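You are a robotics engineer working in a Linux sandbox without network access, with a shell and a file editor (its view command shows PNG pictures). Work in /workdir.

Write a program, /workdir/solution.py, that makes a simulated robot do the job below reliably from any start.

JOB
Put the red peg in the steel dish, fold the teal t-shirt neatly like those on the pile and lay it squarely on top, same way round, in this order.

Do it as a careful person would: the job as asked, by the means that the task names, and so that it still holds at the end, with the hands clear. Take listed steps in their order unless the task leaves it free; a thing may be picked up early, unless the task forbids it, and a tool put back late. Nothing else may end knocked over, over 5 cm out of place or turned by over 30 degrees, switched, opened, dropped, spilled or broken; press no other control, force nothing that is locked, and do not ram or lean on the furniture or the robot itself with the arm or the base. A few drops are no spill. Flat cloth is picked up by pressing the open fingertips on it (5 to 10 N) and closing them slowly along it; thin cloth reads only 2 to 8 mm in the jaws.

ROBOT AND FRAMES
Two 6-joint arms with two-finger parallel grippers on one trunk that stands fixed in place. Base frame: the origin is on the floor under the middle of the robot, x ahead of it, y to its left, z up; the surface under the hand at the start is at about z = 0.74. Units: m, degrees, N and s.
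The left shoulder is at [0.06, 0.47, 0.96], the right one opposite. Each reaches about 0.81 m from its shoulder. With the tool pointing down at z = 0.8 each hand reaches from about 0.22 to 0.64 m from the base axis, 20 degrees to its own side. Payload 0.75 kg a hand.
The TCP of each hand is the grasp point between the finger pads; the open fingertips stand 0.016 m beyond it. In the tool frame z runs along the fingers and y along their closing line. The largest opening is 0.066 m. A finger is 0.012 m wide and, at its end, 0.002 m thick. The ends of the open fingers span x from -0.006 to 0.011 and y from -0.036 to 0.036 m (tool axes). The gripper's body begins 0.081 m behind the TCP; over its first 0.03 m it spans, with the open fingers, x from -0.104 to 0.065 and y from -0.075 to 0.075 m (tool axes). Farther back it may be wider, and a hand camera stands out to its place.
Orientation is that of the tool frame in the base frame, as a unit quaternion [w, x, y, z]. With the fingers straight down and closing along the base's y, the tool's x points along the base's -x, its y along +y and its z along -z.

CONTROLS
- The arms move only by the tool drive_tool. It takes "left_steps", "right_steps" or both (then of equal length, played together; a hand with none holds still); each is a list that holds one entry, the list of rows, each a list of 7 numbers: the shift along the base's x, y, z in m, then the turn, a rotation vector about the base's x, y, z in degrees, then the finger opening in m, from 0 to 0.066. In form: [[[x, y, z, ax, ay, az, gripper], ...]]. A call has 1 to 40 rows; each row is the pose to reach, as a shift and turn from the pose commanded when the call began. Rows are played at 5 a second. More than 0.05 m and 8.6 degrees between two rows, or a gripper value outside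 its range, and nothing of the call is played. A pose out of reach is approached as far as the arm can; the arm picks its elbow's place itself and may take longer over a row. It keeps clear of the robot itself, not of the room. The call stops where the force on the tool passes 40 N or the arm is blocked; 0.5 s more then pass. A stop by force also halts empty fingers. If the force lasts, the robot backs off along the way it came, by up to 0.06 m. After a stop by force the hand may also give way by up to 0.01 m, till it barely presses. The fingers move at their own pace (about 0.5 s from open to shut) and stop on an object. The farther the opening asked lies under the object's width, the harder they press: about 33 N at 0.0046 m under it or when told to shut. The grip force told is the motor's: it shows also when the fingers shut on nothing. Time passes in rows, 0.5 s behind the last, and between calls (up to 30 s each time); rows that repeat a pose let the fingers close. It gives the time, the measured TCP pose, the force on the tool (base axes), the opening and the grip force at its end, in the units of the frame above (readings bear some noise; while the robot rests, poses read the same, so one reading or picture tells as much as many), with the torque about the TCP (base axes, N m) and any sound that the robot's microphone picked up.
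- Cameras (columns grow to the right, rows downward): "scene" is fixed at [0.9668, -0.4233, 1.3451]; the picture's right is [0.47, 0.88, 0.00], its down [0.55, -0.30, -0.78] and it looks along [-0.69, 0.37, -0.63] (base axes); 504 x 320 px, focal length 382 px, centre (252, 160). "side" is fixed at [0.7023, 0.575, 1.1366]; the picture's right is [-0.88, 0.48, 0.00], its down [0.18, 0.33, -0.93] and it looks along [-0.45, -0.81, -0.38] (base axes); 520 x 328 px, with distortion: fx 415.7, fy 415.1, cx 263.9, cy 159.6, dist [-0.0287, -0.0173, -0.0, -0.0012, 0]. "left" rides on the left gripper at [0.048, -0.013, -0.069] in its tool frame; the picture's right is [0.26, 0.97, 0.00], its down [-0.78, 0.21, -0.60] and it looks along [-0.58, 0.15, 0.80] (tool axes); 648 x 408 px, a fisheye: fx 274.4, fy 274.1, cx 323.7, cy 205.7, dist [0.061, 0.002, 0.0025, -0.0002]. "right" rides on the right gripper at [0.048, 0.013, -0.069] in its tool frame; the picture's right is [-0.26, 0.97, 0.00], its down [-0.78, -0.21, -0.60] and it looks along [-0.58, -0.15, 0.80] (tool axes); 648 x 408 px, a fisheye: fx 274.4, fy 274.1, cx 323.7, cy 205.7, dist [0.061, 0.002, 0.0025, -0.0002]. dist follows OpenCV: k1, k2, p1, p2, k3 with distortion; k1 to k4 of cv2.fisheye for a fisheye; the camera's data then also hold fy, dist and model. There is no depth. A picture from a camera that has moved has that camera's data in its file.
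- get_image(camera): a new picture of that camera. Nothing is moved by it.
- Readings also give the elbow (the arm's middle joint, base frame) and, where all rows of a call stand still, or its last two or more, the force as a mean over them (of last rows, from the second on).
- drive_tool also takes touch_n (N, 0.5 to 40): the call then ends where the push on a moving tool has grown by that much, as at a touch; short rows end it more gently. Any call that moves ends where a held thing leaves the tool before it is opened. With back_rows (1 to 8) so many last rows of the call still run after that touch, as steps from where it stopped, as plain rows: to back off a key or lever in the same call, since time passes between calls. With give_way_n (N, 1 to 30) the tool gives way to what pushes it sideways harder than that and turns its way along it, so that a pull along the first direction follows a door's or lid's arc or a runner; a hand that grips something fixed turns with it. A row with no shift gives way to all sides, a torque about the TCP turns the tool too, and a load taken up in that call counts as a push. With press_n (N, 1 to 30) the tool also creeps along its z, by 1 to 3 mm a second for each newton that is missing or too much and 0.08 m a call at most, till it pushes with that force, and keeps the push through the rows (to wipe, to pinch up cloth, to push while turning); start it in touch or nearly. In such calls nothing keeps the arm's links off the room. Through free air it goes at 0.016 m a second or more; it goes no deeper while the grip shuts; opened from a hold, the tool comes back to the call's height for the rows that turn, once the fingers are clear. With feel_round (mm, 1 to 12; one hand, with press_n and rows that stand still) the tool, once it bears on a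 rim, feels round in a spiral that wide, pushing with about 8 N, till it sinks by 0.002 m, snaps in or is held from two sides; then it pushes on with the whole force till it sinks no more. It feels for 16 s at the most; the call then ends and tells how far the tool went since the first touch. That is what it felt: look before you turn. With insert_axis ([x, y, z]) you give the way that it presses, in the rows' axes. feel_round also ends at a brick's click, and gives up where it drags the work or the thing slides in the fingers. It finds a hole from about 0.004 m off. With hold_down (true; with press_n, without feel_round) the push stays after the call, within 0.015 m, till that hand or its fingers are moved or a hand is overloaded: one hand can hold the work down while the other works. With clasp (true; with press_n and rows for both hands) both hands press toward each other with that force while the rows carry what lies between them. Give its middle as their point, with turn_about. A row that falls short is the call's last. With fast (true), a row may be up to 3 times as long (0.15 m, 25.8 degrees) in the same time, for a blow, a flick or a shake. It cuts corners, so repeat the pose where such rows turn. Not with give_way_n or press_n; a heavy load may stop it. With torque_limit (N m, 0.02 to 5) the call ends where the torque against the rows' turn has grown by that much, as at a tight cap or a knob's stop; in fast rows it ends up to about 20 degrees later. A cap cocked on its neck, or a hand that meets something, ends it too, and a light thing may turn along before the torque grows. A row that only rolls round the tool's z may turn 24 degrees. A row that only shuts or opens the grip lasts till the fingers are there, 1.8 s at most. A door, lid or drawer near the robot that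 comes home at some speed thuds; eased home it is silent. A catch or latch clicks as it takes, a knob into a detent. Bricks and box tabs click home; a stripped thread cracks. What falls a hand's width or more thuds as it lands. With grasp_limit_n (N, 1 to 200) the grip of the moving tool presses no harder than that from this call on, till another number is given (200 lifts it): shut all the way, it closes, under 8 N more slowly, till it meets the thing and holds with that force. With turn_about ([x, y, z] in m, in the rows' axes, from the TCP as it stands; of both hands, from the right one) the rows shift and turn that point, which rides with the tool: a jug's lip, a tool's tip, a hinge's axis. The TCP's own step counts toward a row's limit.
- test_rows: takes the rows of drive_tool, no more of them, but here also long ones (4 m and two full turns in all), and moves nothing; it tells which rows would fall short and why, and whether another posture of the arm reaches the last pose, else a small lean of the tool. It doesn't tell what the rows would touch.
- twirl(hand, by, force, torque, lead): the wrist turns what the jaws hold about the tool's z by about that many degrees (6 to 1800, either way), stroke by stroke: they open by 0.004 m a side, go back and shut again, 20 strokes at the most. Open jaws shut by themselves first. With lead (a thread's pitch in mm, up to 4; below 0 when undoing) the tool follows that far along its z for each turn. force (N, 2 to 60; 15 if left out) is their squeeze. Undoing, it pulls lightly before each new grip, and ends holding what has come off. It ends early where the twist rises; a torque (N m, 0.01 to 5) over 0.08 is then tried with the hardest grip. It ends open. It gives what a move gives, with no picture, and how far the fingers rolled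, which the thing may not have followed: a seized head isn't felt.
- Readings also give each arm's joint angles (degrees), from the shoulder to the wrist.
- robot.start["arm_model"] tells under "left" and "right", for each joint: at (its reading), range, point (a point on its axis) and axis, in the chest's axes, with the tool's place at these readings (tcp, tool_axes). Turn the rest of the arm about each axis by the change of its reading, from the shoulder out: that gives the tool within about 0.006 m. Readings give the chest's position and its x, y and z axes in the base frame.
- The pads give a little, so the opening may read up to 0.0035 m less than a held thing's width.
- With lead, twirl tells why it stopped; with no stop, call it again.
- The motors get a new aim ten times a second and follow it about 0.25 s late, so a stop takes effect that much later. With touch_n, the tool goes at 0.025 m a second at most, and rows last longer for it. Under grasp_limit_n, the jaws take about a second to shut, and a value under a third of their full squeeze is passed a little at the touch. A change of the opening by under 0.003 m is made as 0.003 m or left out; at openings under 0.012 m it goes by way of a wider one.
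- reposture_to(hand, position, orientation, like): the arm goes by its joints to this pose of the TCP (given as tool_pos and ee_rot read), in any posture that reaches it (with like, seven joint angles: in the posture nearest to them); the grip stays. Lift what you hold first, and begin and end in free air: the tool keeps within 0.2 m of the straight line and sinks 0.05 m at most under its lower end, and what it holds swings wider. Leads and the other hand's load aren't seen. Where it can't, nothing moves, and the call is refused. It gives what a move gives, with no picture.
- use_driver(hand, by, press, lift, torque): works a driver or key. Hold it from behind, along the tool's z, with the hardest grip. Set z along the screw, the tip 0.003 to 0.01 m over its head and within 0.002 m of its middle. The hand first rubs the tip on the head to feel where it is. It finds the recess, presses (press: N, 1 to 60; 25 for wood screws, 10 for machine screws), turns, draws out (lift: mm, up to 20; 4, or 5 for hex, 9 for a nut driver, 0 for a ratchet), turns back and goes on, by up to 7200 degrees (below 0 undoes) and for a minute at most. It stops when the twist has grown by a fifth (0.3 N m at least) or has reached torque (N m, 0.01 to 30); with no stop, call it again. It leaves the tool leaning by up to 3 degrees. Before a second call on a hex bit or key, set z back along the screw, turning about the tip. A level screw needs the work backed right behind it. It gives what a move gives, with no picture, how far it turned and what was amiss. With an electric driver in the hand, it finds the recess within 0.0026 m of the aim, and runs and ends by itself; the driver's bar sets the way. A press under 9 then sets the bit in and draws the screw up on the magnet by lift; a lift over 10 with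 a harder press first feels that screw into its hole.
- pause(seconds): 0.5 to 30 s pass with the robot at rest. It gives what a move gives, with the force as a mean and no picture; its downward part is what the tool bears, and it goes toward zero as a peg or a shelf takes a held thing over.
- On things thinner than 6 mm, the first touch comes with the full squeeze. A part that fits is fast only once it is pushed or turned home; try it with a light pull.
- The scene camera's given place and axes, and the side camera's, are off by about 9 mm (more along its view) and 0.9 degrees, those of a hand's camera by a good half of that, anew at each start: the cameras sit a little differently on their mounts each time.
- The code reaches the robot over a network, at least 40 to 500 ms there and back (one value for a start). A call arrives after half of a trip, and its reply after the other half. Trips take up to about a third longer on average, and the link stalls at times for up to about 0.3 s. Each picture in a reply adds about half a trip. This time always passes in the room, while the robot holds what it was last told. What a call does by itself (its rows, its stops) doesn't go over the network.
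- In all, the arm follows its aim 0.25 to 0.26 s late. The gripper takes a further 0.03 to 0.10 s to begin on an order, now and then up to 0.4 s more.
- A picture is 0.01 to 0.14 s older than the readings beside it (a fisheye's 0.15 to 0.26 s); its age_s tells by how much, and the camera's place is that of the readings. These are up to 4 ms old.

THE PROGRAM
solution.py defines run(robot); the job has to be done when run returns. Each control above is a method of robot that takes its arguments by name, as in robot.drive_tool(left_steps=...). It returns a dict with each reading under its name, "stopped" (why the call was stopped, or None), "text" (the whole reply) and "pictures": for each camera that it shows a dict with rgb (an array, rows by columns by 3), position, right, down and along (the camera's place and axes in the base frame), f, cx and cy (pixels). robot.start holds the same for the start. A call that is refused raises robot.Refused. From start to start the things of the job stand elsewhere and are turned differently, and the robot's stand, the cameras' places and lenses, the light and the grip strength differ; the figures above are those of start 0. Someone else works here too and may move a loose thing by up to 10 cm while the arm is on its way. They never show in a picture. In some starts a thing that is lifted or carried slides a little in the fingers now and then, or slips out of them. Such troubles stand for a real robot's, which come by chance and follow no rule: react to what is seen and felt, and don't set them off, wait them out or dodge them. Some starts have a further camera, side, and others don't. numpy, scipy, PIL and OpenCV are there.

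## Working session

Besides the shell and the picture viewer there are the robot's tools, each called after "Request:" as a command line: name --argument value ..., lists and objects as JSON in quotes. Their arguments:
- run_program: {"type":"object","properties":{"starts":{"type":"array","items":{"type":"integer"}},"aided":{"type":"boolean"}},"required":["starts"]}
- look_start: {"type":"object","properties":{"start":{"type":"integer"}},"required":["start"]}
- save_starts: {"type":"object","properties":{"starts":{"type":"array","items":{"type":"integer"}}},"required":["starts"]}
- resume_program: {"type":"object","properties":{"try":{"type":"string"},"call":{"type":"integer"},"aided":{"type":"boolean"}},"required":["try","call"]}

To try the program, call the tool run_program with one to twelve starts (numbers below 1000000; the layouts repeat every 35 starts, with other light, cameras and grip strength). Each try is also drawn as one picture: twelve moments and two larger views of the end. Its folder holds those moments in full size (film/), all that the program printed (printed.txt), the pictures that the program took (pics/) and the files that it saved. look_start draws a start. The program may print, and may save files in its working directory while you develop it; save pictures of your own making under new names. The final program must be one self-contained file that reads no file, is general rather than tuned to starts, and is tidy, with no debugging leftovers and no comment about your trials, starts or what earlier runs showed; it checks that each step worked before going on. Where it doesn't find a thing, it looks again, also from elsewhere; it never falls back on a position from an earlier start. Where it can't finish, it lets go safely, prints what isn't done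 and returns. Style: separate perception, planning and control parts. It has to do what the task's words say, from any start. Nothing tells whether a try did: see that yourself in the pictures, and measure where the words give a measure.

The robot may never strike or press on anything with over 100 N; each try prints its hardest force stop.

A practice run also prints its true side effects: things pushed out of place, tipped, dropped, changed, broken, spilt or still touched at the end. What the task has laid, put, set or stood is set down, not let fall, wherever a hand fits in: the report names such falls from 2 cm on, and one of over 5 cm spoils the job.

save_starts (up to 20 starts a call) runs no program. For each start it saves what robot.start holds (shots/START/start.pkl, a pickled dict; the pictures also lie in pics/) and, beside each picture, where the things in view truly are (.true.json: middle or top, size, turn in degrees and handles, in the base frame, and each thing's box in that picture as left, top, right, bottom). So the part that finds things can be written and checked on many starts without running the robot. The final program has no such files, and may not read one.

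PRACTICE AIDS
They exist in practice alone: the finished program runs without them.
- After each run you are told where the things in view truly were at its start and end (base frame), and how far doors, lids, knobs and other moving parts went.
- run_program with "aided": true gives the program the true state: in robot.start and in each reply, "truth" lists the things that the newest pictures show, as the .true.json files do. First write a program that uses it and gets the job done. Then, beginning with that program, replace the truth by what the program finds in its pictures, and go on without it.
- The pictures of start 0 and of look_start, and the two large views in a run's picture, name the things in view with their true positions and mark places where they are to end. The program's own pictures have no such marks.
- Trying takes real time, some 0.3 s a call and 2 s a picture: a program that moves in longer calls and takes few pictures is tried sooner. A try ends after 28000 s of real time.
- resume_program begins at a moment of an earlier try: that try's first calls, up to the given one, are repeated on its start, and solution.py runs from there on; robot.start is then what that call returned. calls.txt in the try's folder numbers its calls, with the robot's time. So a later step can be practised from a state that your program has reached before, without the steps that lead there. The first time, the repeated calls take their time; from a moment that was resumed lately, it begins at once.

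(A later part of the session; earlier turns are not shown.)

```bash
cd /workdir; cat src/00_head.py src/10_see.py
```

```text
"""Put the red peg in the steel dish, fold the teal t-shirt and lay it on the pile.

Parts: geometry, perception (pictures to outlines), planning (outlines to hand paths),
control (hand paths to robot calls) and the job itself, which checks each step.
"""
from collections import namedtuple
from contextlib import suppress

import cv2
import numpy as np
from scipy.ndimage import map_coordinates
from scipy.optimize import least_squares
from scipy.spatial.transform import Rotation

HANDS = ("left", "right")
SIDE = {"left": 1, "right": -1}
TABLE = 0.74
OPEN = 0.066


class GiveUp(Exception):
    """The job cannot be carried on."""


# ======================================================================================
# Geometry
# ======================================================================================

Pose = namedtuple("Pose", "tcp axes opening")
FINGERTIP = np.array([0.0043, 0.0, 0.016])


def turn(rotation_vector):
    return Rotation.from_rotvec(rotation_vector, degrees=True).as_matrix()


def turn_between(start, end):
    return Rotation.from_matrix(end @ start.T).as_rotvec(degrees=True)


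def heading(degrees):
    return np.array([np.cos(np.radians(degrees)), np.sin(np.radians(degrees))])


def bearing(vector):
    return np.degrees(np.arctan2(vector[1], vector[0]))


def wrap(degrees, period=360.0):
    return (degrees + period / 2) % period - period / 2


class Frame:
    """A place and a direction on the table: s runs along it and t to its left."""

    def __init__(self, origin, angle):
        self.origin = np.array(origin[:2], float)
        self.angle = float(angle)
        self.along = heading(angle)
        self.across = heading(angle + 90)

    def __call__(self, s, t):
        return self.origin + s * self.along + t * self.across

    def place(self, points):
        return self.origin + np.asarray(points) @ np.array([self.along, self.across])

    def local(self, points):
        return (np.asarray(points)[..., :2] - self.origin) @ np.array([self.along, self.across]).T

    def moved(self, s, t, angle=0.0, pivot=(0.0, 0.0)):
        """This frame turned about one of its own points and shifted along its own axes."""
        centre = self(pivot[0] + s, pivot[1] + t)
        return Frame(centre - Frame((0, 0), self.angle + angle)(*pivot), self.angle + angle)


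def rectangle(s0, s1, t0, t1):
    return np.array([(s0, t0), (s1, t0), (s1, t1), (s0, t1)])


def rounded_rectangle(length, width, radius):
    corners = rectangle(radius - length / 2, length / 2 - radius, radius - width / 2, width / 2 - radius)
    return np.array([corner + radius * heading(180 + 90 * i + angle)
                     for i, corner in enumerate(corners) for angle in range(0, 91, 30)])


def cut(polygon, start, end):
    """The part of a polygon to the left of the line through two points."""
    offset, line = polygon - start, np.subtract(end, start)
    side = line[0] * offset[:, 1] - line[1] * offset[:, 0]
    kept = []
    for a, b, side_a, side_b in zip(polygon, np.roll(polygon, -1, 0), side, np.roll(side, -1)):
        if side_a >= 0:
            kept.append(a)
        if side_a * side_b < 0:
            kept.append(a + (b - a) * side_a / (side_a - side_b))
    return np.array(kept) if len(kept) > 2 else polygon


def outside_by(points, polygon):
    """Signed distance of points from an anticlockwise polygon, positive outside it."""
    edge = np.roll(polygon, -1, 0) - polygon
    offset = points[:, None] - polygon
    share = np.clip((offset * edge).sum(-1) / ((edge * edge).sum(-1) + 1e-12), 0, 1)
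    gap = np.linalg.norm(offset - share[..., None] * edge, axis=-1).min(1)
    straddles = (offset[..., 1] >= 0) != (offset[..., 1] >= edge[:, 1])
    left_of = (edge[:, 0] * offset[..., 1] - edge[:, 1] * offset[..., 0]) * edge[:, 1] > 0
    return np.where((straddles & left_of).sum(1) % 2 == 1, -gap, gap)


class Chain:
    """An arm's kinematics, from the model that the robot gives."""

    JOINTS = [0, 1, 3, 4, 5, 6]

    def __init__(self, start, hand):
        model, chest = start["arm_model"][hand], np.array(start["chest position"])
        self.zero, self.limits, self.points, self.axes = (
            np.array(model[key], float)[self.JOINTS] for key in ("at", "range", "point", "axis"))
        self.points += chest
        self.axes /= np.linalg.norm(self.axes, axis=1, keepdims=True)
        self.tcp = np.array(model["tcp"]) + chest
        self.tool = Rotation.from_matrix(np.array(model["tool_axes"]).T).as_matrix()

    def forward(self, joints):
        """The TCP, the tool's axes and their change (m and rad) for a radian of each joint."""
        rotation, shift, axes, points = np.eye(3), np.zeros(3), [], []
        for axis, point, step in zip(self.axes, self.points, turn(self.axes * (joints - self.zero)[:, None])):
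            axes.append(rotation @ axis)
            points.append(rotation @ point + shift)
            shift = shift + rotation @ (point - step @ point)
            rotation = rotation @ step
        tcp = rotation @ self.tcp + shift
        return tcp, rotation @ self.tool, np.vstack([np.cross(axes, tcp - np.array(points)).T, np.array(axes).T])

    def inverse(self, pose, joints):
        """Joint angles near the given ones for a pose, and by how far they miss it."""
        weight = np.repeat([1.0, 0.2], 3)
        for _ in range(60):
            tcp, axes, jacobian = self.forward(joints)
            miss = np.r_[pose.tcp - tcp, np.radians(turn_between(axes, pose.axes))] * weight
            if np.linalg.norm(miss) < 1e-4:
                break
            jacobian = jacobian * weight[:, None]
            pull = jacobian.T @ miss
            free = np.where(pull > 0, joints < self.limits[:, 1], joints > self.limits[:, 0])
            jacobian = jacobian * free
            damping = 1e-4 + 0.2 * np.linalg.norm(miss)
            step = np.degrees(np.linalg.solve(jacobian.T @ jacobian + damping * np.eye(6), jacobian.T @ miss))
            joints = np.clip(joints + step * min(1, 10 / np.abs(step).max()), *self.limits.T)
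        return joints, np.linalg.norm(miss)


def nudged(pose, change):
    """A pose changed by a shift (m) and a turn (rad)."""
    return Pose(pose.tcp + change[:3], turn(np.degrees(change[3:])) @ pose.axes, pose.opening)


def raised(pose, height):
    return pose._replace(tcp=pose.tcp + [0, 0, height])


def blend(a, b, share):
    return Pose(a.tcp + share * (b.tcp - a.tcp), turn(share * turn_between(a.axes, b.axes)) @ a.axes,
                a.opening + share * (b.opening - a.opening))


# ======================================================================================
# Perception
# ======================================================================================

# A finger's outline near its end, and a hull of all of it, from its inner face (tool axes).
FINGER_EDGES = np.array([[(-0.0145, 0.0037, -0.025), (-0.0005, 0, 0.016)],
                         [(-0.0005, 0, 0.016), (0.009, 0, 0.016)],
                         [(0.009, 0.002, 0.016), (0.0183, 0.0167, -0.025)]])
FINGER_HULLS = (
    np.vstack([FINGER_EDGES.reshape(-1, 3), [(-0.032, 0.008, -0.075), (0.026, 0.03, -0.06), (0.026, 0.006, -0.06)]]),
    np.array([(x, y, z) for x in (-0.02, 0.021) for y, z in
              ((0.012, -0.025), (0.021, -0.024), (0.04, -0.03), (0.052, -0.05), (0.05, -0.08), (0.01, -0.08))]))

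# The right half of a t-shirt's outline, from the middle of its hem to the nape.
HALF_SHIRT = np.array([(0, 0), (0, -0.167), (0.261, -0.167), (0.247, -0.207), (0.338, -0.259), (0.347, -0.253),
                       (0.40, -0.167), (0.438, -0.072), (0.452, -0.054), (0.442, -0.04), (0.437, -0.02), (0.436, 0)])
SHIRT = np.vstack([HALF_SHIRT, HALF_SHIRT[-2:0:-1] * [1, -1]])


class HandEye:
    """How a hand and its camera truly lie, against what the motors tell."""

    # Likely sizes of the joints' offsets and of their sag (degrees), and of the arm's own shift (m).
    SPREADS = [1, 1, 1, 2.5, 2, 2.5] + [0.7, 0.7, 0.7, 1.0] + [0.006] * 3

    def __init__(self):
        self.values = np.zeros(len(self.SPREADS))
        self.mount = np.zeros(3)

    def error(self, jacobian):
        offsets = self.values[:6] + np.r_[0, self.values[6:10], 0] * jacobian[2] / 0.4
        return jacobian @ np.radians(offsets) + np.r_[self.values[10:], 0, 0, 0]


class View:
    """One picture of a hand's fisheye camera."""

    def __init__(self, picture, reading, jacobian, eye):
        self.rgb = picture["rgb"]
        self.reading, self.jacobian, self.eye = reading, jacobian, eye
        self.focal = np.array([picture["f"], picture.get("fy", picture["f"])])
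        self.centre = np.array([picture["cx"], picture["cy"]])
        self.distortion = np.array(picture["dist"][:4])
        self.lens = (np.array(picture["position"]) - reading.tcp) @ reading.axes
        self.lens_axes = np.array([picture[key] for key in ("right", "down", "along")]) @ reading.axes
        self.colour = cv2.GaussianBlur(self.rgb.astype(np.float32), (0, 0), 0.8)
        self._clear = None

    @property
    def pose(self):
        return nudged(self.reading, self.eye.error(self.jacobian))

    def _bend(self, angle):
        return 1 + sum(k * angle ** (2 * i + 2) for i, k in enumerate(self.distortion))

    def pixels_of_tool(self, points):
        ray = (points - self.lens - self.eye.mount) @ self.lens_axes.T
        radius = np.maximum(np.linalg.norm(ray[..., :2], axis=-1, keepdims=True), 1e-9)
        angle = np.minimum(np.arctan2(radius, ray[..., 2:]), 1.9)
        return ray[..., :2] / radius * angle * self._bend(angle) * self.focal + self.centre

    def pixels(self, points):
        pose = self.pose
        return self.pixels_of_tool((points - pose.tcp) @ pose.axes)

    def tool_rays(self, pixels):
        flat = (pixels - self.centre) / self.focal
        bent = np.maximum(np.linalg.norm(flat, axis=-1, keepdims=True), 1e-9)
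        angle = bent
        for _ in range(6):
            angle = bent / self._bend(angle)
        return np.concatenate([flat / bent * np.sin(angle), np.cos(angle)], -1) @ self.lens_axes

    def cast(self, tool_rays):
        """The lens's place and these rays in the base frame."""
        pose = self.pose
        return pose.tcp + pose.axes @ (self.lens + self.eye.mount), tool_rays @ pose.axes.T

    @property
    def clear(self):
        """Mask of the pixels that show neither the own fingers nor the lens's dark rim."""
        if self._clear is None:
            hidden = np.zeros(self.rgb.shape[:2], np.uint8)
            share = np.linspace(0, 1, 7)[:, None, None, None]
            for hull in FINGER_HULLS:
                for side in (-1, 1):
                    corners = (hull + [0, self.reading.opening / 2, 0]) * [1, side, 1]
                    lines = (corners[:, None] * share + corners * (1 - share)).reshape(-1, 3)
                    cv2.fillConvexPoly(hidden, cv2.convexHull(self.pixels_of_tool(lines).astype(np.int32)), 1)
            rows, columns = np.indices(hidden.shape)
            hidden[np.hypot(columns - self.centre[0], rows - self.centre[1]) > 0.48 * hidden.shape[1]] = 1
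            hidden[[0, -1]] = 1
            self._clear = cv2.dilate(hidden, np.ones((11, 11))) == 0
        return self._clear

    def teal(self):
        red, green, blue = np.moveaxis(self.colour, -1, 0)
        return (np.minimum(green, blue) - red) / (green + 12) > 0.2

    def red(self):
        red, green, blue = np.moveaxis(self.colour, -1, 0)
        return (red - np.maximum(green, blue) > 0.26 * (red + 12)) & (green - blue < 0.3 * (red - blue))

    def warm(self):
        red, _, blue = np.moveaxis(self.colour, -1, 0)
        return red - blue > 0.33 * (red + 12)

    def stack(self):
        """Mask of the pile together with the teal shirt."""
        return cv2.morphologyEx((self.warm() | self.teal()).astype(np.uint8), cv2.MORPH_CLOSE, np.ones((9, 9))) > 0

    def glints(self):
        """How far each pixel is on a thin, bright and colourless line (0 to 1)."""
        light = np.log(self.colour.mean(-1) + 10)
        ridge = cv2.morphologyEx(light, cv2.MORPH_TOPHAT, cv2.getStructuringElement(cv2.MORPH_ELLIPSE, (11, 11)))
        coloured = cv2.dilate((self.warm() | self.teal()).astype(np.uint8), np.ones((7, 7))) > 0
        return np.where(coloured, 0, np.clip(ridge / 0.15 - 0.3, 0, 1))

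    def border(self, mask, count=300):
        """Rays (tool axes) through the border of a mask's large blobs, where nothing hides it."""
        contours = cv2.findContours(mask.astype(np.uint8), cv2.RETR_EXTERNAL, cv2.CHAIN_APPROX_NONE)[0]
        points = np.vstack([c[:, 0] for c in contours if cv2.contourArea(c) > 300] + [np.zeros((0, 2), int)])
        value = self.colour.max(-1)
        robot = (value < 0.45 * np.median(value[self.clear])) & ~mask
        robot = cv2.dilate(cv2.morphologyEx(robot.astype(np.uint8), cv2.MORPH_OPEN, np.ones((7, 7))), np.ones((9, 9)))
        points = points[(self.clear & (robot == 0))[points[:, 1], points[:, 0]]]
        rays = self.tool_rays(points.astype(float))
        rays = rays[self.cast(rays)[1][:, 2] < -0.25]
        return rays[::max(1, len(rays) // count)]

    def sample(self, image, points):
        """An image's values at points of the room, and whether each is in plain sight."""
        pixel = np.round(self.pixels(points)).astype(int)
        column = np.clip(pixel[..., 0], 0, image.shape[1] - 1)
        row = np.clip(pixel[..., 1], 0, image.shape[0] - 1)
        return image[row, column], self.clear[row, column]


def on_level(lens, rays, z):
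    return lens[:2] + rays[..., :2] * (z - lens[2]) / np.minimum(rays[..., 2:], -0.05)


def lifted(points, z):
    return np.concatenate([points, np.full_like(points[..., :1], z)], -1)


def find_mount(views):
    """The camera's offset on its hand, from where the open fingers show against the brighter room."""
    view = views[0]
    light = np.log(np.max([v.colour.max(-1) for v in views], 0) + 10)
    share = np.linspace(0.08, 0.92, 12)[:, None]
    points, normals = [], []
    for side in (-1, 1):
        edges = (FINGER_EDGES + [0, view.reading.opening / 2, 0]) * [1, side, 1]
        inside = view.pixels_of_tool(edges.mean((0, 1)))
        for start, end in edges:
            points.append(start + share * (end - start))
            pixel = view.pixels_of_tool(points[-1])
            normal = np.gradient(pixel, axis=0)[:, ::-1] * [1, -1]
            normal *= np.sign(((pixel - inside) * normal).sum(1, keepdims=True))
            normals.append(normal / np.linalg.norm(normal, axis=1, keepdims=True))
    points, normals = np.vstack(points), np.vstack(normals)
    grid = np.indices((9, 9, 9)).reshape(3, -1).T - 4
    offset = np.zeros(3)
    for step, reach in ((0.0025, 5.0), (0.001, 2.5), (0.0004, 1.5)):
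        offsets = offset + grid * step
        pixel = view.pixels_of_tool(points - offsets[:, None])
        outer, inner = (map_coordinates(light, np.moveaxis((pixel + k * normals)[..., ::-1], -1, 0), order=1,
                                        mode="nearest") for k in (reach, -reach))
        score = np.clip(outer - inner, -0.6, 0.6).mean(1) - 160 * (offsets ** 2).sum(1)
        offset = offsets[score.argmax()]
    return view.eye.mount + offset


class Plan:
    """A grid over the table, on which what several views show is put together."""

    def __init__(self, frame=Frame((0, 0), 0), s=(0.1, 0.86), t=(-0.7, 0.6), cell=0.004):
        self.frame, self.cell = frame, cell
        self.local = np.stack(np.meshgrid(np.arange(*s, cell), np.arange(*t, cell), indexing="ij"), -1)
        self.points = frame.place(self.local)

    def votes(self, views, masks, z):
        """From 1 where all views show their mask to -1 where none does; 0 where unseen."""
        total, weight = np.zeros((2, *self.points.shape[:2]))
        points = lifted(self.points, z)
        for view, mask in zip(views, masks):
            hit, seen = view.sample(mask, points)
            ray = points - view.cast(np.zeros(3))[0]
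            share = seen * (np.abs(ray[..., 2]) / np.linalg.norm(ray, axis=-1)) ** 4
            total += share * (2.0 * hit - 1)
            weight += share
        return (total / (weight + 0.01)).astype(np.float32)

    def disc(self, radius):
        return cv2.getStructuringElement(cv2.MORPH_ELLIPSE, (2 * round(radius / self.cell) + 1,) * 2)

    def stamp(self, polygon, angle, line=0.0):
        """A polygon, or its edge as a line so wide, drawn round the middle of a kernel that sums to 1."""
        half = int((np.linalg.norm(polygon, axis=1).max() + line) / self.cell) + 2
        kernel = np.zeros((2 * half + 1,) * 2, np.float32)
        corners = Frame((0, 0), angle - self.frame.angle).place(polygon) / self.cell + half
        corners = [np.round(16 * corners[:, ::-1]).astype(np.int32)]
        if line:
            cv2.polylines(kernel, corners, True, 1, round(line / self.cell), shift=4)
        else:
            cv2.fillPoly(kernel, corners, 1, shift=4)
        return kernel / kernel.sum()

    def best(self, scores_at, angles):
        """The frame with the highest score among all cells and angles, and that score."""
        best = (None, -np.inf)
        for angle in angles:
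            scores = scores_at(angle)
            cell = np.unravel_index(scores.argmax(), scores.shape)
            if scores[cell] > best[1]:
                best = (Frame(self.points[cell], angle), float(scores[cell]))
        return best

    def best_match(self, votes, polygon, angles):
        """The frame in which a polygon covers the votes best."""
        middle = (polygon.max(0) + polygon.min(0)) / 2
        frame, _ = self.best(lambda angle: mean_under(self.stamp(polygon - middle, angle), votes), angles)
        return frame.moved(*-middle)


def mean_under(kernel, grid):
    return cv2.filter2D(grid, -1, kernel, borderType=cv2.BORDER_CONSTANT)


def plan_round(spot, reach, cell):
    return Plan(Frame(spot, 0), (-reach, reach), (-reach, reach), cell)


def misses(view, rays, frame, polygon, height=0.0, base=TABLE):
    """By about how many pixels rays pass outside the silhouette of a polygon of some height."""
    lens, rays = view.cast(rays)
    levels = (0.002,) if height == 0 else np.linspace(0.002, height - 0.002, 2 + int(height / 0.02))
    gap = np.min([outside_by(frame.local(on_level(lens, rays, base + z)), polygon) for z in levels], 0)
    return gap * view.focal[0] * np.abs(rays[:, 2]) ** 1.5 / (lens[2] - base)


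def fit(errors, spreads, widths=(12, 4, 1.5)):
    """Values near zero (within their spreads) that make most of the pixel errors small."""
    spreads = np.array(spreads, float)
    values = np.zeros(len(spreads))
    for width in widths:
        def residuals(x):
            error = errors(x * spreads)
            return np.r_[0.45 * np.sign(error) * np.sqrt(np.log1p((error / width) ** 2)), x]
        values = least_squares(residuals, values, max_nfev=25, xtol=1e-3, ftol=1e-4).x
    return values * spreads


def calibrate(views, eyes):
    """Find the spread-out shirt and both hands' errors together; gives it and the fit's quality."""
    masks = [view.teal() for view in views]
    plan = Plan()
    guess = plan.best_match(plan.votes(views, masks, TABLE), SHIRT, range(-180, 180, 6))
    borders = [view.border(mask, 120) for view, mask in zip(views, masks)]

    def adopt(x):
        for eye, values in zip(eyes, np.split(x[4:], len(eyes))):
            eye.values = values
        return guess.moved(x[0], x[1], x[2], (0.22, 0)), 1 + x[3]

    def errors(x):
        frame, scale = adopt(x)
        return np.concatenate([misses(v, b, frame, SHIRT * scale) for v, b in zip(views, borders)])

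    x = fit(errors, [0.05, 0.05, 10, 0.01] + HandEye.SPREADS * len(eyes))
    return Garment(*adopt(x)), np.mean(np.abs(errors(x)) < 2.5)


class Garment:
    """The shirt as it lies: its frame (at the middle of the hem, toward the collar) and its folds.

    A fold is told by where it passes the two ends of the part that is left: "left" and "right" by
    their t at the hem and at the shoulder, "waist" by its s at the right and at the left.
    """

    def __init__(self, frame, scale, folds=None):
        self.frame, self.scale, self.folds = frame, scale, dict(folds or {})
        self.length = SHIRT[:, 0].max() * scale

    def but(self, frame=None, **folds):
        return Garment(frame or self.frame, self.scale, {**self.folds, **folds})

    def folded(self, width, length):
        """This shirt as it lies when it is folded to a size."""
        return self.but(left=np.full(2, width / 2), right=np.full(2, -width / 2), waist=np.full(2, self.length - length))

    def centred(self):
        """This strip with its frame on the line midway between its side folds."""
        at_hem, at_shoulder = (self.folds["left"] + self.folds["right"]) / 2
        halves = (self.folds["left"] - self.folds["right"]) / 2
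        frame = self.frame.moved(0, at_hem, bearing([self.length, at_shoulder - at_hem]))
        return self.but(frame, left=halves, right=-halves)

    @property
    def width(self):
        return np.mean(self.folds["left"] - self.folds["right"])

    @property
    def folded_length(self):
        return self.length - np.mean(self.folds["waist"])

    @property
    def middle(self):
        """The frame at the middle of the folded shirt."""
        return self.frame.moved(self.length - self.folded_length / 2, np.mean([self.folds["left"], self.folds["right"]]))

    @property
    def thickness(self):
        return (0.0, 0.010, 0.012, 0.028)[len(self.folds)]

    @property
    def outline(self):
        outline = SHIRT * self.scale
        for name, (a, b) in self.folds.items():
            line = {"left": ((self.length, b), (0, a)), "right": ((0, a), (self.length, b)),
                    "waist": ((b, 0.1), (a, -0.1))}[name]
            outline = cut(outline, *line)
        return outline


def align(views, guess, near=None, reach=0.03, slack=0.015, base=TABLE, radius=0.1, swivel=2):
    """Fit a garment to what the views show, or only round one of its points; gives it and the fit's quality."""
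    pivot = guess.outline.mean(0) if near is None else np.array(near)
    borders = []
    for view in views:
        rays = view.border(view.teal(), 600)
        if near is not None:
            rays = rays[np.linalg.norm(guess.frame.local(on_level(*view.cast(rays), base)) - pivot, axis=1) < radius]
        borders.append(rays[::max(1, len(rays) // 200)])
    if sum(map(len, borders)) < 20:
        return guess, 0.0

    def adopt(x):
        folds = {name: fold + x[3 + 2 * i:5 + 2 * i] for i, (name, fold) in enumerate(guess.folds.items())}
        return guess.but(guess.frame.moved(*x[:3], pivot), **folds)

    def errors(x):
        shirt = adopt(x)
        outline = shirt.outline
        return np.concatenate([misses(view, rays, shirt.frame, outline, shirt.thickness, base)
                               for view, rays in zip(views, borders)])

    spreads = [reach, reach, 8 if near is None else swivel] + [slack] * 2 * len(guess.folds)
    x = fit(errors, spreads, (15, 5, 2) if near is None else (25, 8, 4))
    return adopt(x), np.mean(np.abs(errors(x)) < (4 if near is None else 8))


def search(views, guess, angles=range(-30, 31, 3)):
    """Find a garment anywhere on the table, turned about as guessed."""
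    plan = Plan()
    votes = plan.votes(views, [view.teal() for view in views], TABLE + guess.thickness / 2)
    frame = plan.best_match(votes, guess.outline, [guess.frame.angle + angle for angle in angles])
    return align(views, guess.but(frame))


def find_drawn(views, strip, drawn):
    """The frame of a strip whose hem has been lifted, by its collar, which has been drawn along by about so far."""
    collar = (0.44 * strip.scale, 0.0)
    fits = [align(views, strip.but(strip.frame.moved(-drawn - more, 0)), collar, 0.03, 0.003, radius=0.11)
            for more in (-0.03, 0, 0.03)]
    show(*max(fits, key=lambda pair: pair[1]))  #DEV
    return max(fits, key=lambda pair: pair[1])[0].centred().frame
```

```bash
cd /workdir; cat src/11_things.py src/20_plan.py
```

```text
PEG_LENGTH, PEG_HEIGHT = 0.08, 0.016
DISH_RIM = rounded_rectangle(0.127, 0.097, 0.02)
DISH_HEIGHT = 0.027


def find_peg(views, pile, near=None, floor=TABLE):
    """The frame of a red blob of the peg's size that is no part of a larger thing, or None."""
    plan = Plan(cell=0.002) if near is None else plan_round(near, 0.18, 0.0015)
    z = floor + PEG_HEIGHT / 2
    red = plan.votes(views, [view.red() for view in views], z) > 0.05
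    warm = plan.votes(views, [view.warm() for view in views], z) > 0.05
    count, labels = cv2.connectedComponents(cv2.morphologyEx(red.astype(np.uint8), cv2.MORPH_CLOSE, plan.disc(0.008)))
    found = []
    for label in range(1, count):
        blob = (labels == label).astype(np.uint8)
        points = plan.points[blob > 0]
        if len(points) * plan.cell ** 2 < 0.0004:
            continue
        frame = Frame(points.mean(0), bearing(np.linalg.svd(points - points.mean(0), full_matrices=False)[2][0]))
        low, high = np.percentile(frame.local(points), (1, 99), axis=0)
        length, width = high - low
        crowd = warm[cv2.dilate(blob, plan.disc(0.018)) > cv2.dilate(blob, plan.disc(0.008))].mean()
        on_pile = outside_by(pile.shirt.frame.local(frame.origin[None]), pile.shirt.outline)[0] < 0.012
        if 0.05 < length < 0.11 and width < 0.035 and crowd < 0.25 and not on_pile:
            away = 0 if near is None else np.linalg.norm(frame.origin - near)
            found.append((abs(length - PEG_LENGTH) + 0.2 * crowd + 0.2 * away, frame.moved(*(low + high) / 2)))
    return min(found, key=lambda pair: pair[0])[1] if found else None


def find_dish(views, near=None):
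    """The frame of the steel dish, by its gleaming rim, or None."""
    plan = Plan(cell=0.003) if near is None else plan_round(near, 0.2, 0.0015)
    z = TABLE + DISH_HEIGHT
    seen = plan.votes(views, [view.clear for view in views], z)
    gleam = cv2.GaussianBlur(plan.votes(views, [view.glints() for view in views], z) + seen, (0, 0), 1.0) / 2
    frame, score = plan.best(lambda angle: mean_under(plan.stamp(DISH_RIM, angle, 0.003), gleam)
                             - mean_under(plan.stamp(DISH_RIM * 1.3, angle, 0.006), gleam), range(0, 180, 4))
    log('  dish score', round(score, 2))  #DEV
    return frame if score > 0.15 else None


def lies_in(peg, dish):
    ends = peg.place([(-PEG_LENGTH / 2, 0), (PEG_LENGTH / 2, 0)])
    return outside_by(dish.local(ends), DISH_RIM).max() < 0


class Pile:
    """The pile's top shirt, as a folded garment, the level that it offers and whether the teal one lies on it."""

    def __init__(self, shirt, top, covered=False):
        self.shirt, self.top, self.covered = shirt, top, covered

    def at(self, middle):
        frame = middle.moved(*-self.shirt.frame.local(self.shirt.middle.origin))
        return Pile(self.shirt.but(frame), self.top, self.covered)


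def seams(views, frame, z):
    """How strongly thin dark lines, as of a collar, show in a patch round a frame."""
    points = lifted(Plan(frame, (-0.025, 0.025), (-0.05, 0.05), 0.002).points, z)
    depths = []
    for view in views:
        green, seen = view.sample(view.colour[..., 1], points)
        if seen.all():
            light = cv2.GaussianBlur(np.log(green + 10), (0, 0), 1.0)
            depths.append(np.mean(cv2.morphologyEx(light, cv2.MORPH_BLACKHAT, np.ones((13, 13))) ** 2))
    return np.mean(depths) if depths else np.nan


def find_pile(views, scale, known=None):
    """Find the pile and measure its shirts, or find a known pile again; None if it is not seen."""
    covered = known is not None and known.covered
    masks = [view.stack() if covered else view.warm() for view in views]
    shirt = Garment(None, scale).folded(0.19 * scale, 0.23 * scale) if known is None else known.shirt
    height = 0.06 if known is None else known.top - TABLE
    plan = Plan()
    angles = range(-180, 180, 4) if known is None else shirt.frame.angle + np.arange(-32, 33, 4)
    guess = plan.best_match(plan.votes(views, masks, TABLE + height - 0.01), shirt.outline, angles)
    middle = (shirt.length - shirt.folded_length / 2, 0)
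    if known is None:
        front, back = (seams(views, guess.moved(middle[0] + s, 0), TABLE + height) for s in (0.055, -0.055))
        log('  seams', round(front * 1e3, 2), round(back * 1e3, 2))  #DEV
        if not max(front, back) > 2 * min(back, front):
            return None
        guess = guess.moved(0, 0, 0 if front > back else 180, middle)
    borders = []
    for view, mask in zip(views, masks):
        rays = view.border(mask, 600)
        rays = rays[outside_by(guess.local(on_level(*view.cast(rays), TABLE + height / 2)), shirt.outline) < 0.03]
        borders.append(rays[::max(1, len(rays) // 120)])
    if sum(map(len, borders)) < 40:
        return None

    def adopt(x):
        sized = shirt.folded(shirt.width + x[3], shirt.folded_length + x[4])
        return Pile(sized.but(guess.moved(*x[:3], middle)), TABLE + height + x[5], covered)

    def errors(x):
        pile = adopt(x)
        return np.concatenate([misses(view, rays, pile.shirt.frame, pile.shirt.outline, pile.top - TABLE)
                               for view, rays in zip(views, borders)])

    spreads = [0.03, 0.03, 8] + ([0.01, 0.01, 0.006] if known is None else [0.001] * 3)
    x = fit(errors, spreads, (10, 4))
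    quality = np.mean(1 / (1 + (errors(x) / (8 if covered else 3)) ** 2))
    log('  pile q', round(quality, 2))  #DEV
    return adopt(x) if quality > 0.4 else None


def overhang(view, pile):
    """By how far the shirt that is being laid stands out over the pile's right edge, near its collar."""
    plan = Plan(pile.shirt.middle, (0.03, 0.085), (-0.15, -0.04), 0.002)
    teal, seen = view.sample(view.teal(), lifted(plan.points, pile.top + 0.008))
    edge = [t[hit].min() for t, hit in zip(plan.local[..., 1], teal & seen) if hit.any()]
    return -np.median(edge) - pile.shirt.width / 2 if edge else None


# ======================================================================================
# Planning
# ======================================================================================

SHOULDERS = {"left": np.array([0.06, 0.47, 0.96]), "right": np.array([0.06, -0.47, 0.96])}
# The arm's links, its elbow's lowest place from the shoulder (out, up) and the front edge of the base (x, z).
FOREARM, STRETCH, HAND_LENGTH = 0.299, 0.58, 0.194
LOW_ELBOW = (0.284, 0.115)
BASE_EDGE = (0.168, 0.905)
COLUMN_ROOM = 0.175
GRIPPER_BODY = np.array([(x, side * y, z) for x, y in ((-0.104, 0.04), (-0.03, 0.075), (0.065, 0.075))
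                         for side in (-1, 1) for z in (-0.081, -0.111)])


def overreach(hand, pose):
    """By how far a pose lies beyond the arm's easy reach."""
    wrist = pose.tcp - HAND_LENGTH * pose.axes[:, 2] - SHOULDERS[hand]
    drop = max(LOW_ELBOW[1] - wrist[2] + 0.012, 0)
    return max(np.linalg.norm(wrist) - STRETCH, np.hypot(np.hypot(*wrist[:2]) - LOW_ELBOW[0], drop) - FOREARM)


def meets_base(pose):
    corners = pose.tcp + GRIPPER_BODY @ pose.axes.T
    wrist = pose.tcp - HAND_LENGTH * pose.axes[:, 2]
    return (((corners[:, 0] < BASE_EDGE[0]) & (corners[:, 2] < BASE_EDGE[1])).any()
            or min(np.hypot(*(wrist - shoulder)[:2]) for shoulder in SHOULDERS.values()) < COLUMN_ROOM)


def tip_pose(spot, height, axes, opening):
    """The pose with the fingertips over a spot and the lowest of them so high above the table."""
    rise = 0.005 * abs(axes[2, 0]) + opening / 2 * abs(axes[2, 1])
    return Pose(np.r_[spot, TABLE + height + rise] - axes @ FINGERTIP, axes, opening)


def tool_axes(yaw, tilt=0.0, lean=0.0):
    """Fingers down, with the camera facing yaw; tilt swings them that way and lean to the left of it."""
    return Rotation.from_euler("ZYX", [yaw, -tilt, lean], degrees=True).as_matrix() @ np.diag([-1.0, 1.0, -1.0])


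def hand_pose(spot, height, yaw, tilt=0.0, lean=0.0, opening=OPEN):
    return tip_pose(spot, height, tool_axes(yaw, tilt, lean), opening)


def reaching_pose(hand, spot, height, axes, opening=0.0):
    """Like tip_pose, but slanted as far as is needed to reach the spot or to keep off the base.

    Where more slant would take the gripper's body down to the table, it stays short of the spot.
    """
    away = heading(bearing(spot - SHOULDERS[hand][:2]))
    pose = tip_pose(spot, height, axes, opening)
    for _ in range(70):
        if overreach(hand, pose) > 0 and pose.tcp[2] + (GRIPPER_BODY @ pose.axes[2]).min() < TABLE + 0.045:
            spot = spot - 0.002 * away
        elif overreach(hand, pose) > 0:
            axes = turn([away[1], -away[0], 0]) @ axes
        elif meets_base(pose):
            axes = turn([0, 1, 0]) @ axes
        else:
            break
        pose = tip_pose(spot, height, axes, opening)
    return pose


def look_pose(hand, spot, yaw=0.0, height=0.3, opening=OPEN):
    """A pose from which the hand's camera shows the surroundings of a spot."""
    spot = np.array(spot) - 0.05 * height * heading(yaw)
    while overreach(hand, hand_pose(spot, height, yaw, -8)) > 0:
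        spot = spot - 0.005 * heading(bearing(spot - SHOULDERS[hand][:2]))
    while meets_base(hand_pose(spot, height, yaw, -8)):
        spot = spot + [0.005, 0]
    return hand_pose(spot, height, yaw, -8, opening=opening)


def wrist_roll(hand, pose):
    """The last joint's angle for a pose with the fingers about straight down."""
    wrist = pose.tcp - HAND_LENGTH * pose.axes[:, 2] - SHOULDERS[hand]
    return wrap(bearing(-pose.axes[:, 0]) - bearing(wrist))


def free_path(hand, start, end):
    """A way through free air on which the wrist does not roll past its stop, and a moment's rest."""
    half = blend(start, end, 0.5)
    if abs(wrap(wrist_roll(hand, half) - (wrist_roll(hand, start) + wrist_roll(hand, end)) / 2)) > 90:
        half = half._replace(axes=half.axes @ turn([0, 0, 180]))
    return [half, end, end, end]


def against_drift(hand, path):
    """A path offset for how a pressing hand drifts outward, creeps along its fingers and lags by friction."""
    tips = np.array([pose.tcp[:2] for pose in path])
    steps = np.diff(tips, axis=0, prepend=tips[:1])
    offsets = []
    for pose, tip, step in zip(path, tips, steps):
        reach = tip - SHOULDERS[hand][:2]
        offsets.append(0.004 * step / (np.linalg.norm(step) + 0.0005) - 0.016 * reach
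                       - 0.065 * (reach @ reach) * pose.axes[:2, 2])
    return [pose._replace(tcp=pose.tcp + np.r_[offset, 0]) for pose, offset in zip(path, offsets)]


def slide_paths(start, end, spots, yaws, height, splay=0.0):
    """Paths of fingertips that press on cloth and take it from one frame to another."""
    pivot = np.mean(list(spots.values()), 0)
    angle = wrap(end.angle - start.angle)
    shift = start.local(end(*pivot)) - pivot
    shares = np.linspace(0, 1, 1 + int(max(2, np.linalg.norm(shift) / 0.02, abs(angle) / 5.5)))
    frames = [start.moved(*shift * share, angle * share, pivot) for share in shares]
    return {hand: [reaching_pose(hand, frame(*(spot + 0.02 * share * (spot - pivot))), height,
                                 tool_axes(yaws[hand] + angle * share, 0, -SIDE[hand] * splay))
                   for frame, share in zip(frames, shares)]
            for hand, spot in spots.items()}


def spots_abreast(shirt, direction):
    """Two spots well inside a folded shirt, in line with a direction on the table."""
    line = heading(direction - shirt.frame.angle)
    room = np.array([shirt.folded_length / 2 - 0.036, shirt.width / 2 - 0.03])
    arm = line * min(room / (np.abs(line) + 1e-6))
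    return {hand: shirt.frame.local(shirt.middle.origin) + SIDE[hand] * arm for hand in HANDS}


def push_path(pile, goal, tilts, room):
    """Where the open fingers come down beside a pile, and their path that takes it sideways to a goal."""
    start = pile.shirt.middle
    side = np.sign(start.local(goal.origin)[1])
    contact = -side * (pile.shirt.width / 2 + 0.010)
    shares = np.linspace(0, 1, 2 + int(np.linalg.norm(goal.origin - start.origin) / 0.016))
    frames = [start.moved(*start.local(goal.origin) * share, wrap(goal.angle - start.angle) * share) for share in shares]
    # The fingertips stay close to the table, or they ride up the lowest shirt's rounded edge.
    path = [hand_pose(frame(0, contact), 0.0, frame.angle + 90 * side, np.interp(i, (0, 5), tilts))
            for i, frame in enumerate(frames)]
    return drawn_back(path[0], 0.01 + room), path


def drawn_back(pose, distance):
    """A pose moved level, away from where its camera faces."""
    return pose._replace(tcp=pose.tcp + distance * np.r_[heading(bearing(pose.axes[:, 0])), 0])


def arch(start, end, rise, heights):
    """Points on half an ellipse from one spot to another."""
    angles = np.linspace(0, np.pi, 13)[1:]
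    shares = (1 - np.cos(angles)) / 2
    lift = rise * np.linalg.norm(end - start) / 2 * np.sin(angles)
    return np.c_[start + shares[:, None] * (end - start), np.interp(shares, (0, 1), heights) + lift]


def descent(start, end, heights, sag):
    """Points from over one spot down to another, on a quarter ellipse or, with a sag of 1, on its chord."""
    shares = np.linspace(0, 1, 11)
    forward = np.sin(shares * np.pi / 2) * (1 - sag) + shares * sag
    down = (1 - np.cos(shares * np.pi / 2)) * (1 - sag) + shares * sag
    return np.c_[start + forward[:, None] * (end - start), np.interp(down, (0, 1), heights)]


def release_path(hand, pose, direction, opening, comb=0.03):
    """Open a little, comb the cloth's edge flat along a direction and rise."""
    tip = pose.tcp + pose.axes @ FINGERTIP
    height = tip[2] - TABLE - 0.005 * abs(pose.axes[2, 0])
    path = [pose]
    for share, up in [(0, 0)] * 3 + [(1 / 3, 0), (2 / 3, 0), (1, 0), (1, 0.025), (1, 0.045)]:
        path.append(reaching_pose(hand, tip[:2] + share * comb * direction, height + up, path[-1].axes, opening))
    return path[1:] + [raised(path[1], 0.06)]


def part(paths, first, last=None):
    return {hand: path[first:last] for hand, path in paths.items()}


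# A pinch in the shirt's frame: a point of the edge, the angle that leads inward from it, whether the
# camera faces to the left (1) or the right (-1) of that, how much cloth is taken, the hand's tilt and
# lean, and how far outside the edge the outer finger comes down.
Pinch = namedtuple("Pinch", "point inward facing bite tilt lean sweep", defaults=(0.0, 0.0, 0.015))


class EdgeGrip:
    """A pinch across the cloth's edge: one finger pins the cloth, the other sweeps the edge against it."""

    def __init__(self, hand, frame, pinch, deeper):
        self.hand, self.frame, self.inward, self.facing = hand, frame, frame.angle + pinch.inward, pinch.facing
        self.tilt, self.lean, self.opening = pinch.tilt, pinch.lean, min(pinch.bite + deeper + pinch.sweep, OPEN)
        self.spot = frame(*pinch.point) + (pinch.bite + deeper) * heading(self.inward)
        while 0 <= self.tilt < 24 and overreach(hand, self.at_edge(0.0)) > 0:
            self.tilt += 1

    def axes(self, tilt, lean, twist=0.0):
        """A positive lean points the fingers inward."""
        return tool_axes(self.inward + twist + 90 * self.facing, tilt, -self.facing * lean)

    def at_edge(self, height, shut=0.0):
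        opening = self.opening * (1 - shut)
        return tip_pose(self.spot - opening / 2 * heading(self.inward), height, self.axes(self.tilt, self.lean), opening)

    def carry(self, points, leans, twists=0.0, tilts=None):
        """Poses through points (x, y, height); each angle is one value or changes evenly between two."""
        pairs = (self.tilt if tilts is None else tilts, leans, twists)
        angles = (np.linspace(*np.broadcast_to(pair, 2), len(points)) for pair in pairs)
        return [reaching_pose(self.hand, point[:2], point[2], self.axes(*angle))
                for point, *angle in zip(np.array(points), *angles)]


class SideFold:
    """The turning over of one side of the shirt, by its sleeve and its hem."""

    # The strip is kept narrower than the pile, most of all at the hem, which is to lie hidden.
    INSET = (0.014, 0.004)
    # The cloth is mirrored so far outside the fold, at the hem and at the shoulder, as the bend takes up cloth.
    ALLOWANCE = {"left": (0.021, 0.013), "right": (0.005, 0.013)}
    BITE = 0.036

    def __init__(self, shirt, name, width):
        side, halves = SIDE[name], width / 2 - np.array(self.INSET)
        at_hem, at_shoulder = side * (halves + self.ALLOWANCE[name])
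        self.crease = Frame((0, at_hem), bearing([shirt.length, at_shoulder - at_hem]))
        self.pinches = {"left": Pinch(np.array([0.30, side * 0.237]) * shirt.scale, -side * 90, -side, self.BITE),
                        "right": Pinch((0.025, side * 0.167 * shirt.scale), -side * 90, side, self.BITE)}
        self.direction = -side * shirt.frame.across
        self.result = shirt.but(**{name: side * halves})

    def over(self, grips):
        paths = {}
        for hand, grip in grips.items():
            end = grip.frame(*self.crease(*self.crease.local(grip.frame.local(grip.spot)) * [1, -1]))
            paths[hand] = grip.carry(arch(grip.spot, end, 0.7, (0.008, 0.018)),
                                     (0, -15), (0, 2 * self.crease.angle), (grip.tilt, 0))
        return paths


class WaistFold:
    """The lifting of the strip's hem, which draws the collar within reach, and its way over the collar."""

    BITE, SPREAD, HEIGHT, PULL = 0.033, 0.009, 0.29, 0.105

    def __init__(self, shirt, length):
        self.shirt, self.fold = shirt, shirt.length - length
        frame, left, right = shirt.frame, shirt.folds["left"][0] - 0.02, shirt.folds["right"][0] + 0.02
        tilt = -np.interp(left - right, (0.08, 0.144), (28, 13))
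        self.approach = {"left": hand_pose(frame(0.03, left), 0.17, frame.angle + 90, tilt),
                         "right": reaching_pose("right", frame(-0.01, -0.18), 0.15, tool_axes(frame.angle - 90, tilt), OPEN)}
        self.pinches = {"left": Pinch((0.0, left - 0.002), 6, 1, self.BITE + 0.007, tilt, 5),
                        "right": Pinch((0.0, right), 0, -1, self.BITE, tilt, 5)}

    def _taut(self, grip):
        return grip.spot + SIDE[grip.hand] * self.SPREAD * self.shirt.frame.across

    def _top(self, grip):
        return self._taut(grip) - self.PULL * self.shirt.frame.along

    def up(self, grips):
        return {hand: grip.carry(descent(self._top(grip), self._taut(grip), (self.HEIGHT, 0.014), 0.0)[::-1], (grip.lean, 0))
                for hand, grip in grips.items()}

    def over(self, grips, frame):
        """The cloth, now lying in a frame, is let down till it hangs from the fold, then swung over without slack."""
        half = np.linalg.norm(self._taut(grips["left"]) - self._taut(grips["right"])) / 2
        twist, radius, paths = wrap(frame.angle - self.shirt.frame.angle), self.fold - self.BITE, {}
        for hand, grip in grips.items():
            t = SIDE[hand] * half - 0.008
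            swing = descent(frame(self.fold - 0.015, t), frame(self.fold + radius - 0.05, t), (radius, 0.028), 0.25)
            points = np.r_[np.linspace(np.r_[self._top(grip), self.HEIGHT], swing[0], 4)[:-1], swing]
            paths[hand] = grip.carry(points, (0, -10), (0, twist + (8 if hand == "left" else 0)))
        return paths


class Laying:
    """The lifting of the folded shirt by its fold till it hangs, and its way onto the pile with the other face up.

    The hanging end is let down in front of the pile and drawn over its edge. A skew (degrees) of the
    line between the hands steers that end sideways.
    """

    BITE, APART, LEAN, ROLL = 0.04, 0.052, -10, -2.5
    TILTS = {"left": -32, "right": 22}
    FIRST_SKEW = -1.0

    def __init__(self, shirt, pile):
        self.shirt, self.goal, self.inward = shirt, pile.shirt.middle, shirt.frame.angle
        self.twist = wrap(self.goal.angle + 180 - self.inward)
        self.length, self.level = shirt.folded_length - self.BITE, pile.top - TABLE + 0.008
        self.high, self.dip = self.level + self.length + 0.055, self.level + self.length - 0.035
        self.middle = np.interp(np.mean(shirt.folds["waist"]) + 0.05, (0, shirt.length),
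                                (shirt.folds["left"] + shirt.folds["right"]) / 2)
        self.pinches, self.approach = {}, {}
        for hand, tilt in self.TILTS.items():
            t = self.middle - SIDE[hand] * self.APART
            point = (np.interp(t, (-0.1, 0.1), shirt.folds["waist"]), t)
            self.pinches[hand] = Pinch(point, 0, -1, self.BITE, tilt, sweep=0.02)
            self.approach[hand] = hand_pose(shirt.frame(*point), 0.17, self.inward - 90, tilt)
        self.skew = self.FIRST_SKEW
        self.grips = self.centre = self.half = self.apex = self.start = self.end = None

    def take(self, grips, tips):
        """Plan on from the grips and from where the fingertips have come to be."""
        self.grips, self.centre = grips, (tips["left"] + tips["right"])[:2] / 2
        self.half = np.linalg.norm(tips["left"][:2] - self.centre) + 0.005
        self.apex = self.centre + 0.05 * self.shirt.frame.along
        aside = self.middle - self.shirt.frame.local(self.centre)[1]
        self.end = self.goal(self.BITE - self.shirt.folded_length / 2 - 0.002, aside / 2)
        self.start = self.end + (self.length + 0.03) * self.goal.along

    def _carry(self, points, leans, twists, rolls=0.0):
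        """Paths that take the middle between the hands through points; a positive roll lifts the left hand."""
        turns, slopes = (np.linspace(*np.broadcast_to(pair, 2), len(points)) for pair in (twists, rolls))
        arms = self.half * np.c_[heading(self.inward - 90 + turns).T, np.radians(slopes)]
        return {hand: grip.carry(points + SIDE[hand] * arms, leans, twists) for hand, grip in self.grips.items()}

    def up(self):
        return self._carry(descent(self.apex, self.centre, (self.high, 0.015), 0.7)[::-1], (0, self.LEAN / 2), 0)

    def across(self):
        return self._carry(lifted(np.linspace(self.apex, self.start, 9), self.high),
                           (self.LEAN / 2, self.LEAN), (0, self.twist), (0, self.skew + self.ROLL))

    def lowered(self, margin):
        return self._carry(lifted(np.array([self.start] * 2), self.dip + margin),
                           self.LEAN, self.twist, self.skew + self.ROLL)

    def down(self):
        return self._carry(descent(self.start, self.end, (self.dip, self.level + 0.025), 0.3),
                           (self.LEAN, 0), (self.twist, self.twist + self.skew), (self.skew + self.ROLL, 0))

    def back_up(self):
        return self._carry(descent(self.start, self.end, (self.high, self.level + 0.03), 0.0)[::-1],
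                           (0, self.LEAN), self.twist, (0, self.skew + self.ROLL))

    def steer(self, miss):
        """Make up for how far the collar's end has come to lie to the right."""
        self.skew = np.clip(self.skew + 330 * miss, -12, 12)
```

```bash
cd /workdir; cat src/30_ctl.py
```

```text
# ======================================================================================
# Control
# ======================================================================================


class Arm:
    """One arm: where it is, where it is aimed, and what must be commanded to get it there."""

    # The joints trail their command by about this much (degrees), as their friction holds them back.
    LAG = np.array([0.25, 1.1, 0.9, 0.7, 0.6, 0.5])
    # A pressing hand stays behind its command by this much (m) times the square of its reach (m).
    GIVE = 0.065
    # A free hand sags by this much (m) times the square of its reach (m).
    SAG = 0.05

    def __init__(self, hand, start):
        self.hand = hand
        self.chain = Chain(start, hand)
        self.eye = HandEye()
        self.read(start)
        self.stay(self.reading.opening)

    def read(self, reply):
        w, x, y, z = reply[self.hand + "_ee_rot"]
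        self.reading = Pose(np.array(reply[self.hand + "_tool_pos"], float),
                            Rotation.from_quat([x, y, z, w]).as_matrix(),
                            float(np.clip(reply[self.hand + "_width"], 0, OPEN)))
        self.joints = np.array(reply[self.hand + "_joint angles"], float)[Chain.JOINTS]
        self.jacobian = self.chain.forward(self.joints)[2]
        self.force = np.array(reply[self.hand + "_wrist_force"])  #DEV

    @property
    def pose(self):
        return nudged(self.reading, self.eye.error(self.jacobian))

    @property
    def tip(self):
        pose = self.pose
        return pose.tcp + pose.axes @ FINGERTIP

    def stay(self, opening):
        """Aim at where the hand is, as the robot does after a stop."""
        self.aim, self.sent, self.lag = self.pose._replace(opening=opening), self.reading, np.zeros(6)
        self.aim_joints, self.aim_jacobian = self.joints, self.jacobian

    def command_for(self, pose):
        """Aim at the next pose; gives the command that makes up for the arm's errors and friction."""
        told = nudged(pose, -self.eye.error(self.aim_jacobian))
        joints = self.chain.inverse(told, self.aim_joints)[0]
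        self.lag = np.clip(self.lag + 2 * (joints - self.aim_joints), -self.LAG, self.LAG)
        self.aim, self.aim_joints, self.aim_jacobian = pose, joints, self.chain.forward(joints)[2]
        return nudged(pose, self.aim_jacobian @ np.radians(self.lag) - self.eye.error(self.aim_jacobian))

    def rows_for(self, poses):
        origin, reach, rows = self.sent, self.aim_jacobian[2, 1], []
        for pose in poses:
            command = self.command_for(pose)
            shift, twist = command.tcp - self.sent.tcp, turn_between(self.sent.axes, command.axes)
            shift *= min(1, 0.047 / (np.linalg.norm(shift) + 1e-9))
            twist *= min(1, 8.4 / (np.linalg.norm(twist) + 1e-9))
            self.sent = nudged(self.sent, np.r_[shift, np.radians(twist)])
            row = raised(self.sent, self.SAG * (self.aim_jacobian[2, 1] ** 2 - reach ** 2))
            opening = np.clip(pose.opening, 0, OPEN)
            rows.append(np.r_[row.tcp - origin.tcp, turn_between(origin.axes, row.axes), opening].tolist())
        return rows

    def learn(self, share):
        """Let later commands make up for a share of what the hand has missed its command by."""
        felt = nudged(self.reading, self.aim_jacobian @ np.radians(self.lag))
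        miss = np.r_[felt.tcp - self.sent.tcp, np.radians(turn_between(self.sent.axes, felt.axes))]
        self.sent = nudged(self.sent, share * miss)

    def note_press(self):
        """Take in that pressing has carried the command on, beyond what the fingers touch."""
        along = self.sent.axes[:, 2]
        depth = self.GIVE * self.jacobian[2, 1] ** 2
        self.sent = self.sent._replace(tcp=self.sent.tcp + along * (depth - (self.sent.tcp - self.reading.tcp) @ along))


class Rig:
    """Both arms and their cameras."""

    def __init__(self, robot):
        self.robot = robot
        self.arms = {hand: Arm(hand, robot.start) for hand in HANDS}

    def __getitem__(self, hand):
        return self.arms[hand]

    def _note(self, reply):
        self.reply = reply
        for arm in self.arms.values():
            arm.read(reply)

    def view(self, hand, reply=None):
        reply = reply or self.robot.get_image(camera=hand)
        self.shown = reply  #DEV
        arm = self[hand]
        return View(reply["pictures"][hand], arm.reading, arm.jacobian, arm.eye)

    def go(self, poses):
        """Take hands to poses through free air."""
        self.follow({hand: free_path(hand, self[hand].aim, pose) for hand, pose in poses.items()})

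    def look(self, poses):
        """Take hands to poses and give what their cameras show there."""
        self.go(poses)
        return [self.view(hand) for hand in poses]

    def move(self, paths, step=0.043, twist=8.0, trust=0.6, **options):
        """Move hands together along lists of poses of equal length; tells whether they got through."""
        paths = {hand: [self[hand].aim] + (path if isinstance(path, list) else [path]) for hand, path in paths.items()}
        poses = {hand: [] for hand in paths}
        for legs in zip(*(zip(path, path[1:]) for path in paths.values())):
            count = int(np.ceil(max(1, *(np.linalg.norm(b.tcp - a.tcp) / step for a, b in legs),
                                    *(np.linalg.norm(turn_between(a.axes, b.axes)) / twist for a, b in legs)) - 1e-6))
            for hand, (a, b) in zip(paths, legs):
                poses[hand] += [blend(a, b, (k + 1) / count) for k in range(count)]
        for first in range(0, len(poses[next(iter(poses))]), 40):
            steps = {hand + "_steps": [self[hand].rows_for(poses[hand][first:first + 40])] for hand in poses}
            self._note(self.robot.drive_tool(**steps, **options))
            halted = bool(self.reply["stopped"]) or "out of reach" in self.reply["text"]
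            for hand in poses:
                if halted:
                    self[hand].stay(self[hand].aim.opening)
                elif "press_n" in options:
                    self[hand].note_press()
                else:
                    self[hand].learn(trust)
            if halted:
                return False
        return True

    def progress(self, paths):
        """The index of the poses that the hands are nearest to."""
        return int(np.argmin(sum(np.linalg.norm([pose.tcp - self[hand].pose.tcp for pose in path], axis=1)
                                 for hand, path in paths.items())))

    def follow(self, paths, holding=False, **options):
        """Like move, but goes on after a stop. With holding, it ends with False where a hand comes to be empty."""
        for skip in (0, 1, 1, 1, 1):
            through = self.move(paths, **options)
            if holding and not all(self.holds(hand) for hand in paths):
                return False
            if through:
                return True
            first = self.progress(paths) + skip
            paths = {hand: path[first:] or path[-1:] for hand, path in paths.items()}
        if any(np.linalg.norm(self[hand].pose.tcp - path[-1].tcp) > 0.04 for hand, path in paths.items()):
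            raise GiveUp("an arm does not get through")
        return True

    def trace(self, paths, count, **options):
        """Follow paths so many poses a call, so that each call makes up for what the one before has missed."""
        for first in range(0, len(next(iter(paths.values()))), count):
            self.follow(part(paths, first, first + count), **options)

    def press_along(self, paths, force=7.0):
        """Come down to the paths' first poses, then follow the paths with a steady push."""
        self.move({hand: raised(path[0], 0.012) for hand, path in paths.items()})
        self.move({hand: path[0] for hand, path in paths.items()}, step=0.01, trust=0.0)
        return self.move({hand: [path[0]] + against_drift(hand, [path[0]] * 3 + path) for hand, path in paths.items()},
                         press_n=force)

    def rise(self, hands, height, opening=None):
        """Lift hands straight up, with the same opening or another."""
        aims = {hand: self[hand].aim if opening is None else self[hand].aim._replace(opening=opening) for hand in hands}
        self.follow({hand: [raised(aim, height)] for hand, aim in aims.items()}, step=0.03, trust=0.9)

    def holds(self, hand, least=0.0008):
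        """Whether the fingers are told to shut and something keeps them so far apart."""
        return self[hand].aim.opening < 0.001 and least < self[hand].reading.opening < 0.025

    def let_go(self):
        """Set down whatever is held, open and take the hands up."""
        loaded = [hand for hand in HANDS if self.holds(hand)]
        if loaded:
            self.move({hand: raised(self[hand].aim, TABLE + 0.008 - self[hand].tip[2]) for hand in loaded},
                      step=0.02, touch_n=12)
            self.move({hand: [self[hand].aim._replace(opening=0.025)] * 3 for hand in loaded})
        for hand in HANDS:
            if self[hand].tip[2] < TABLE + 0.15:
                self.move({hand: raised(self[hand].aim, TABLE + 0.16 - self[hand].tip[2])})
```

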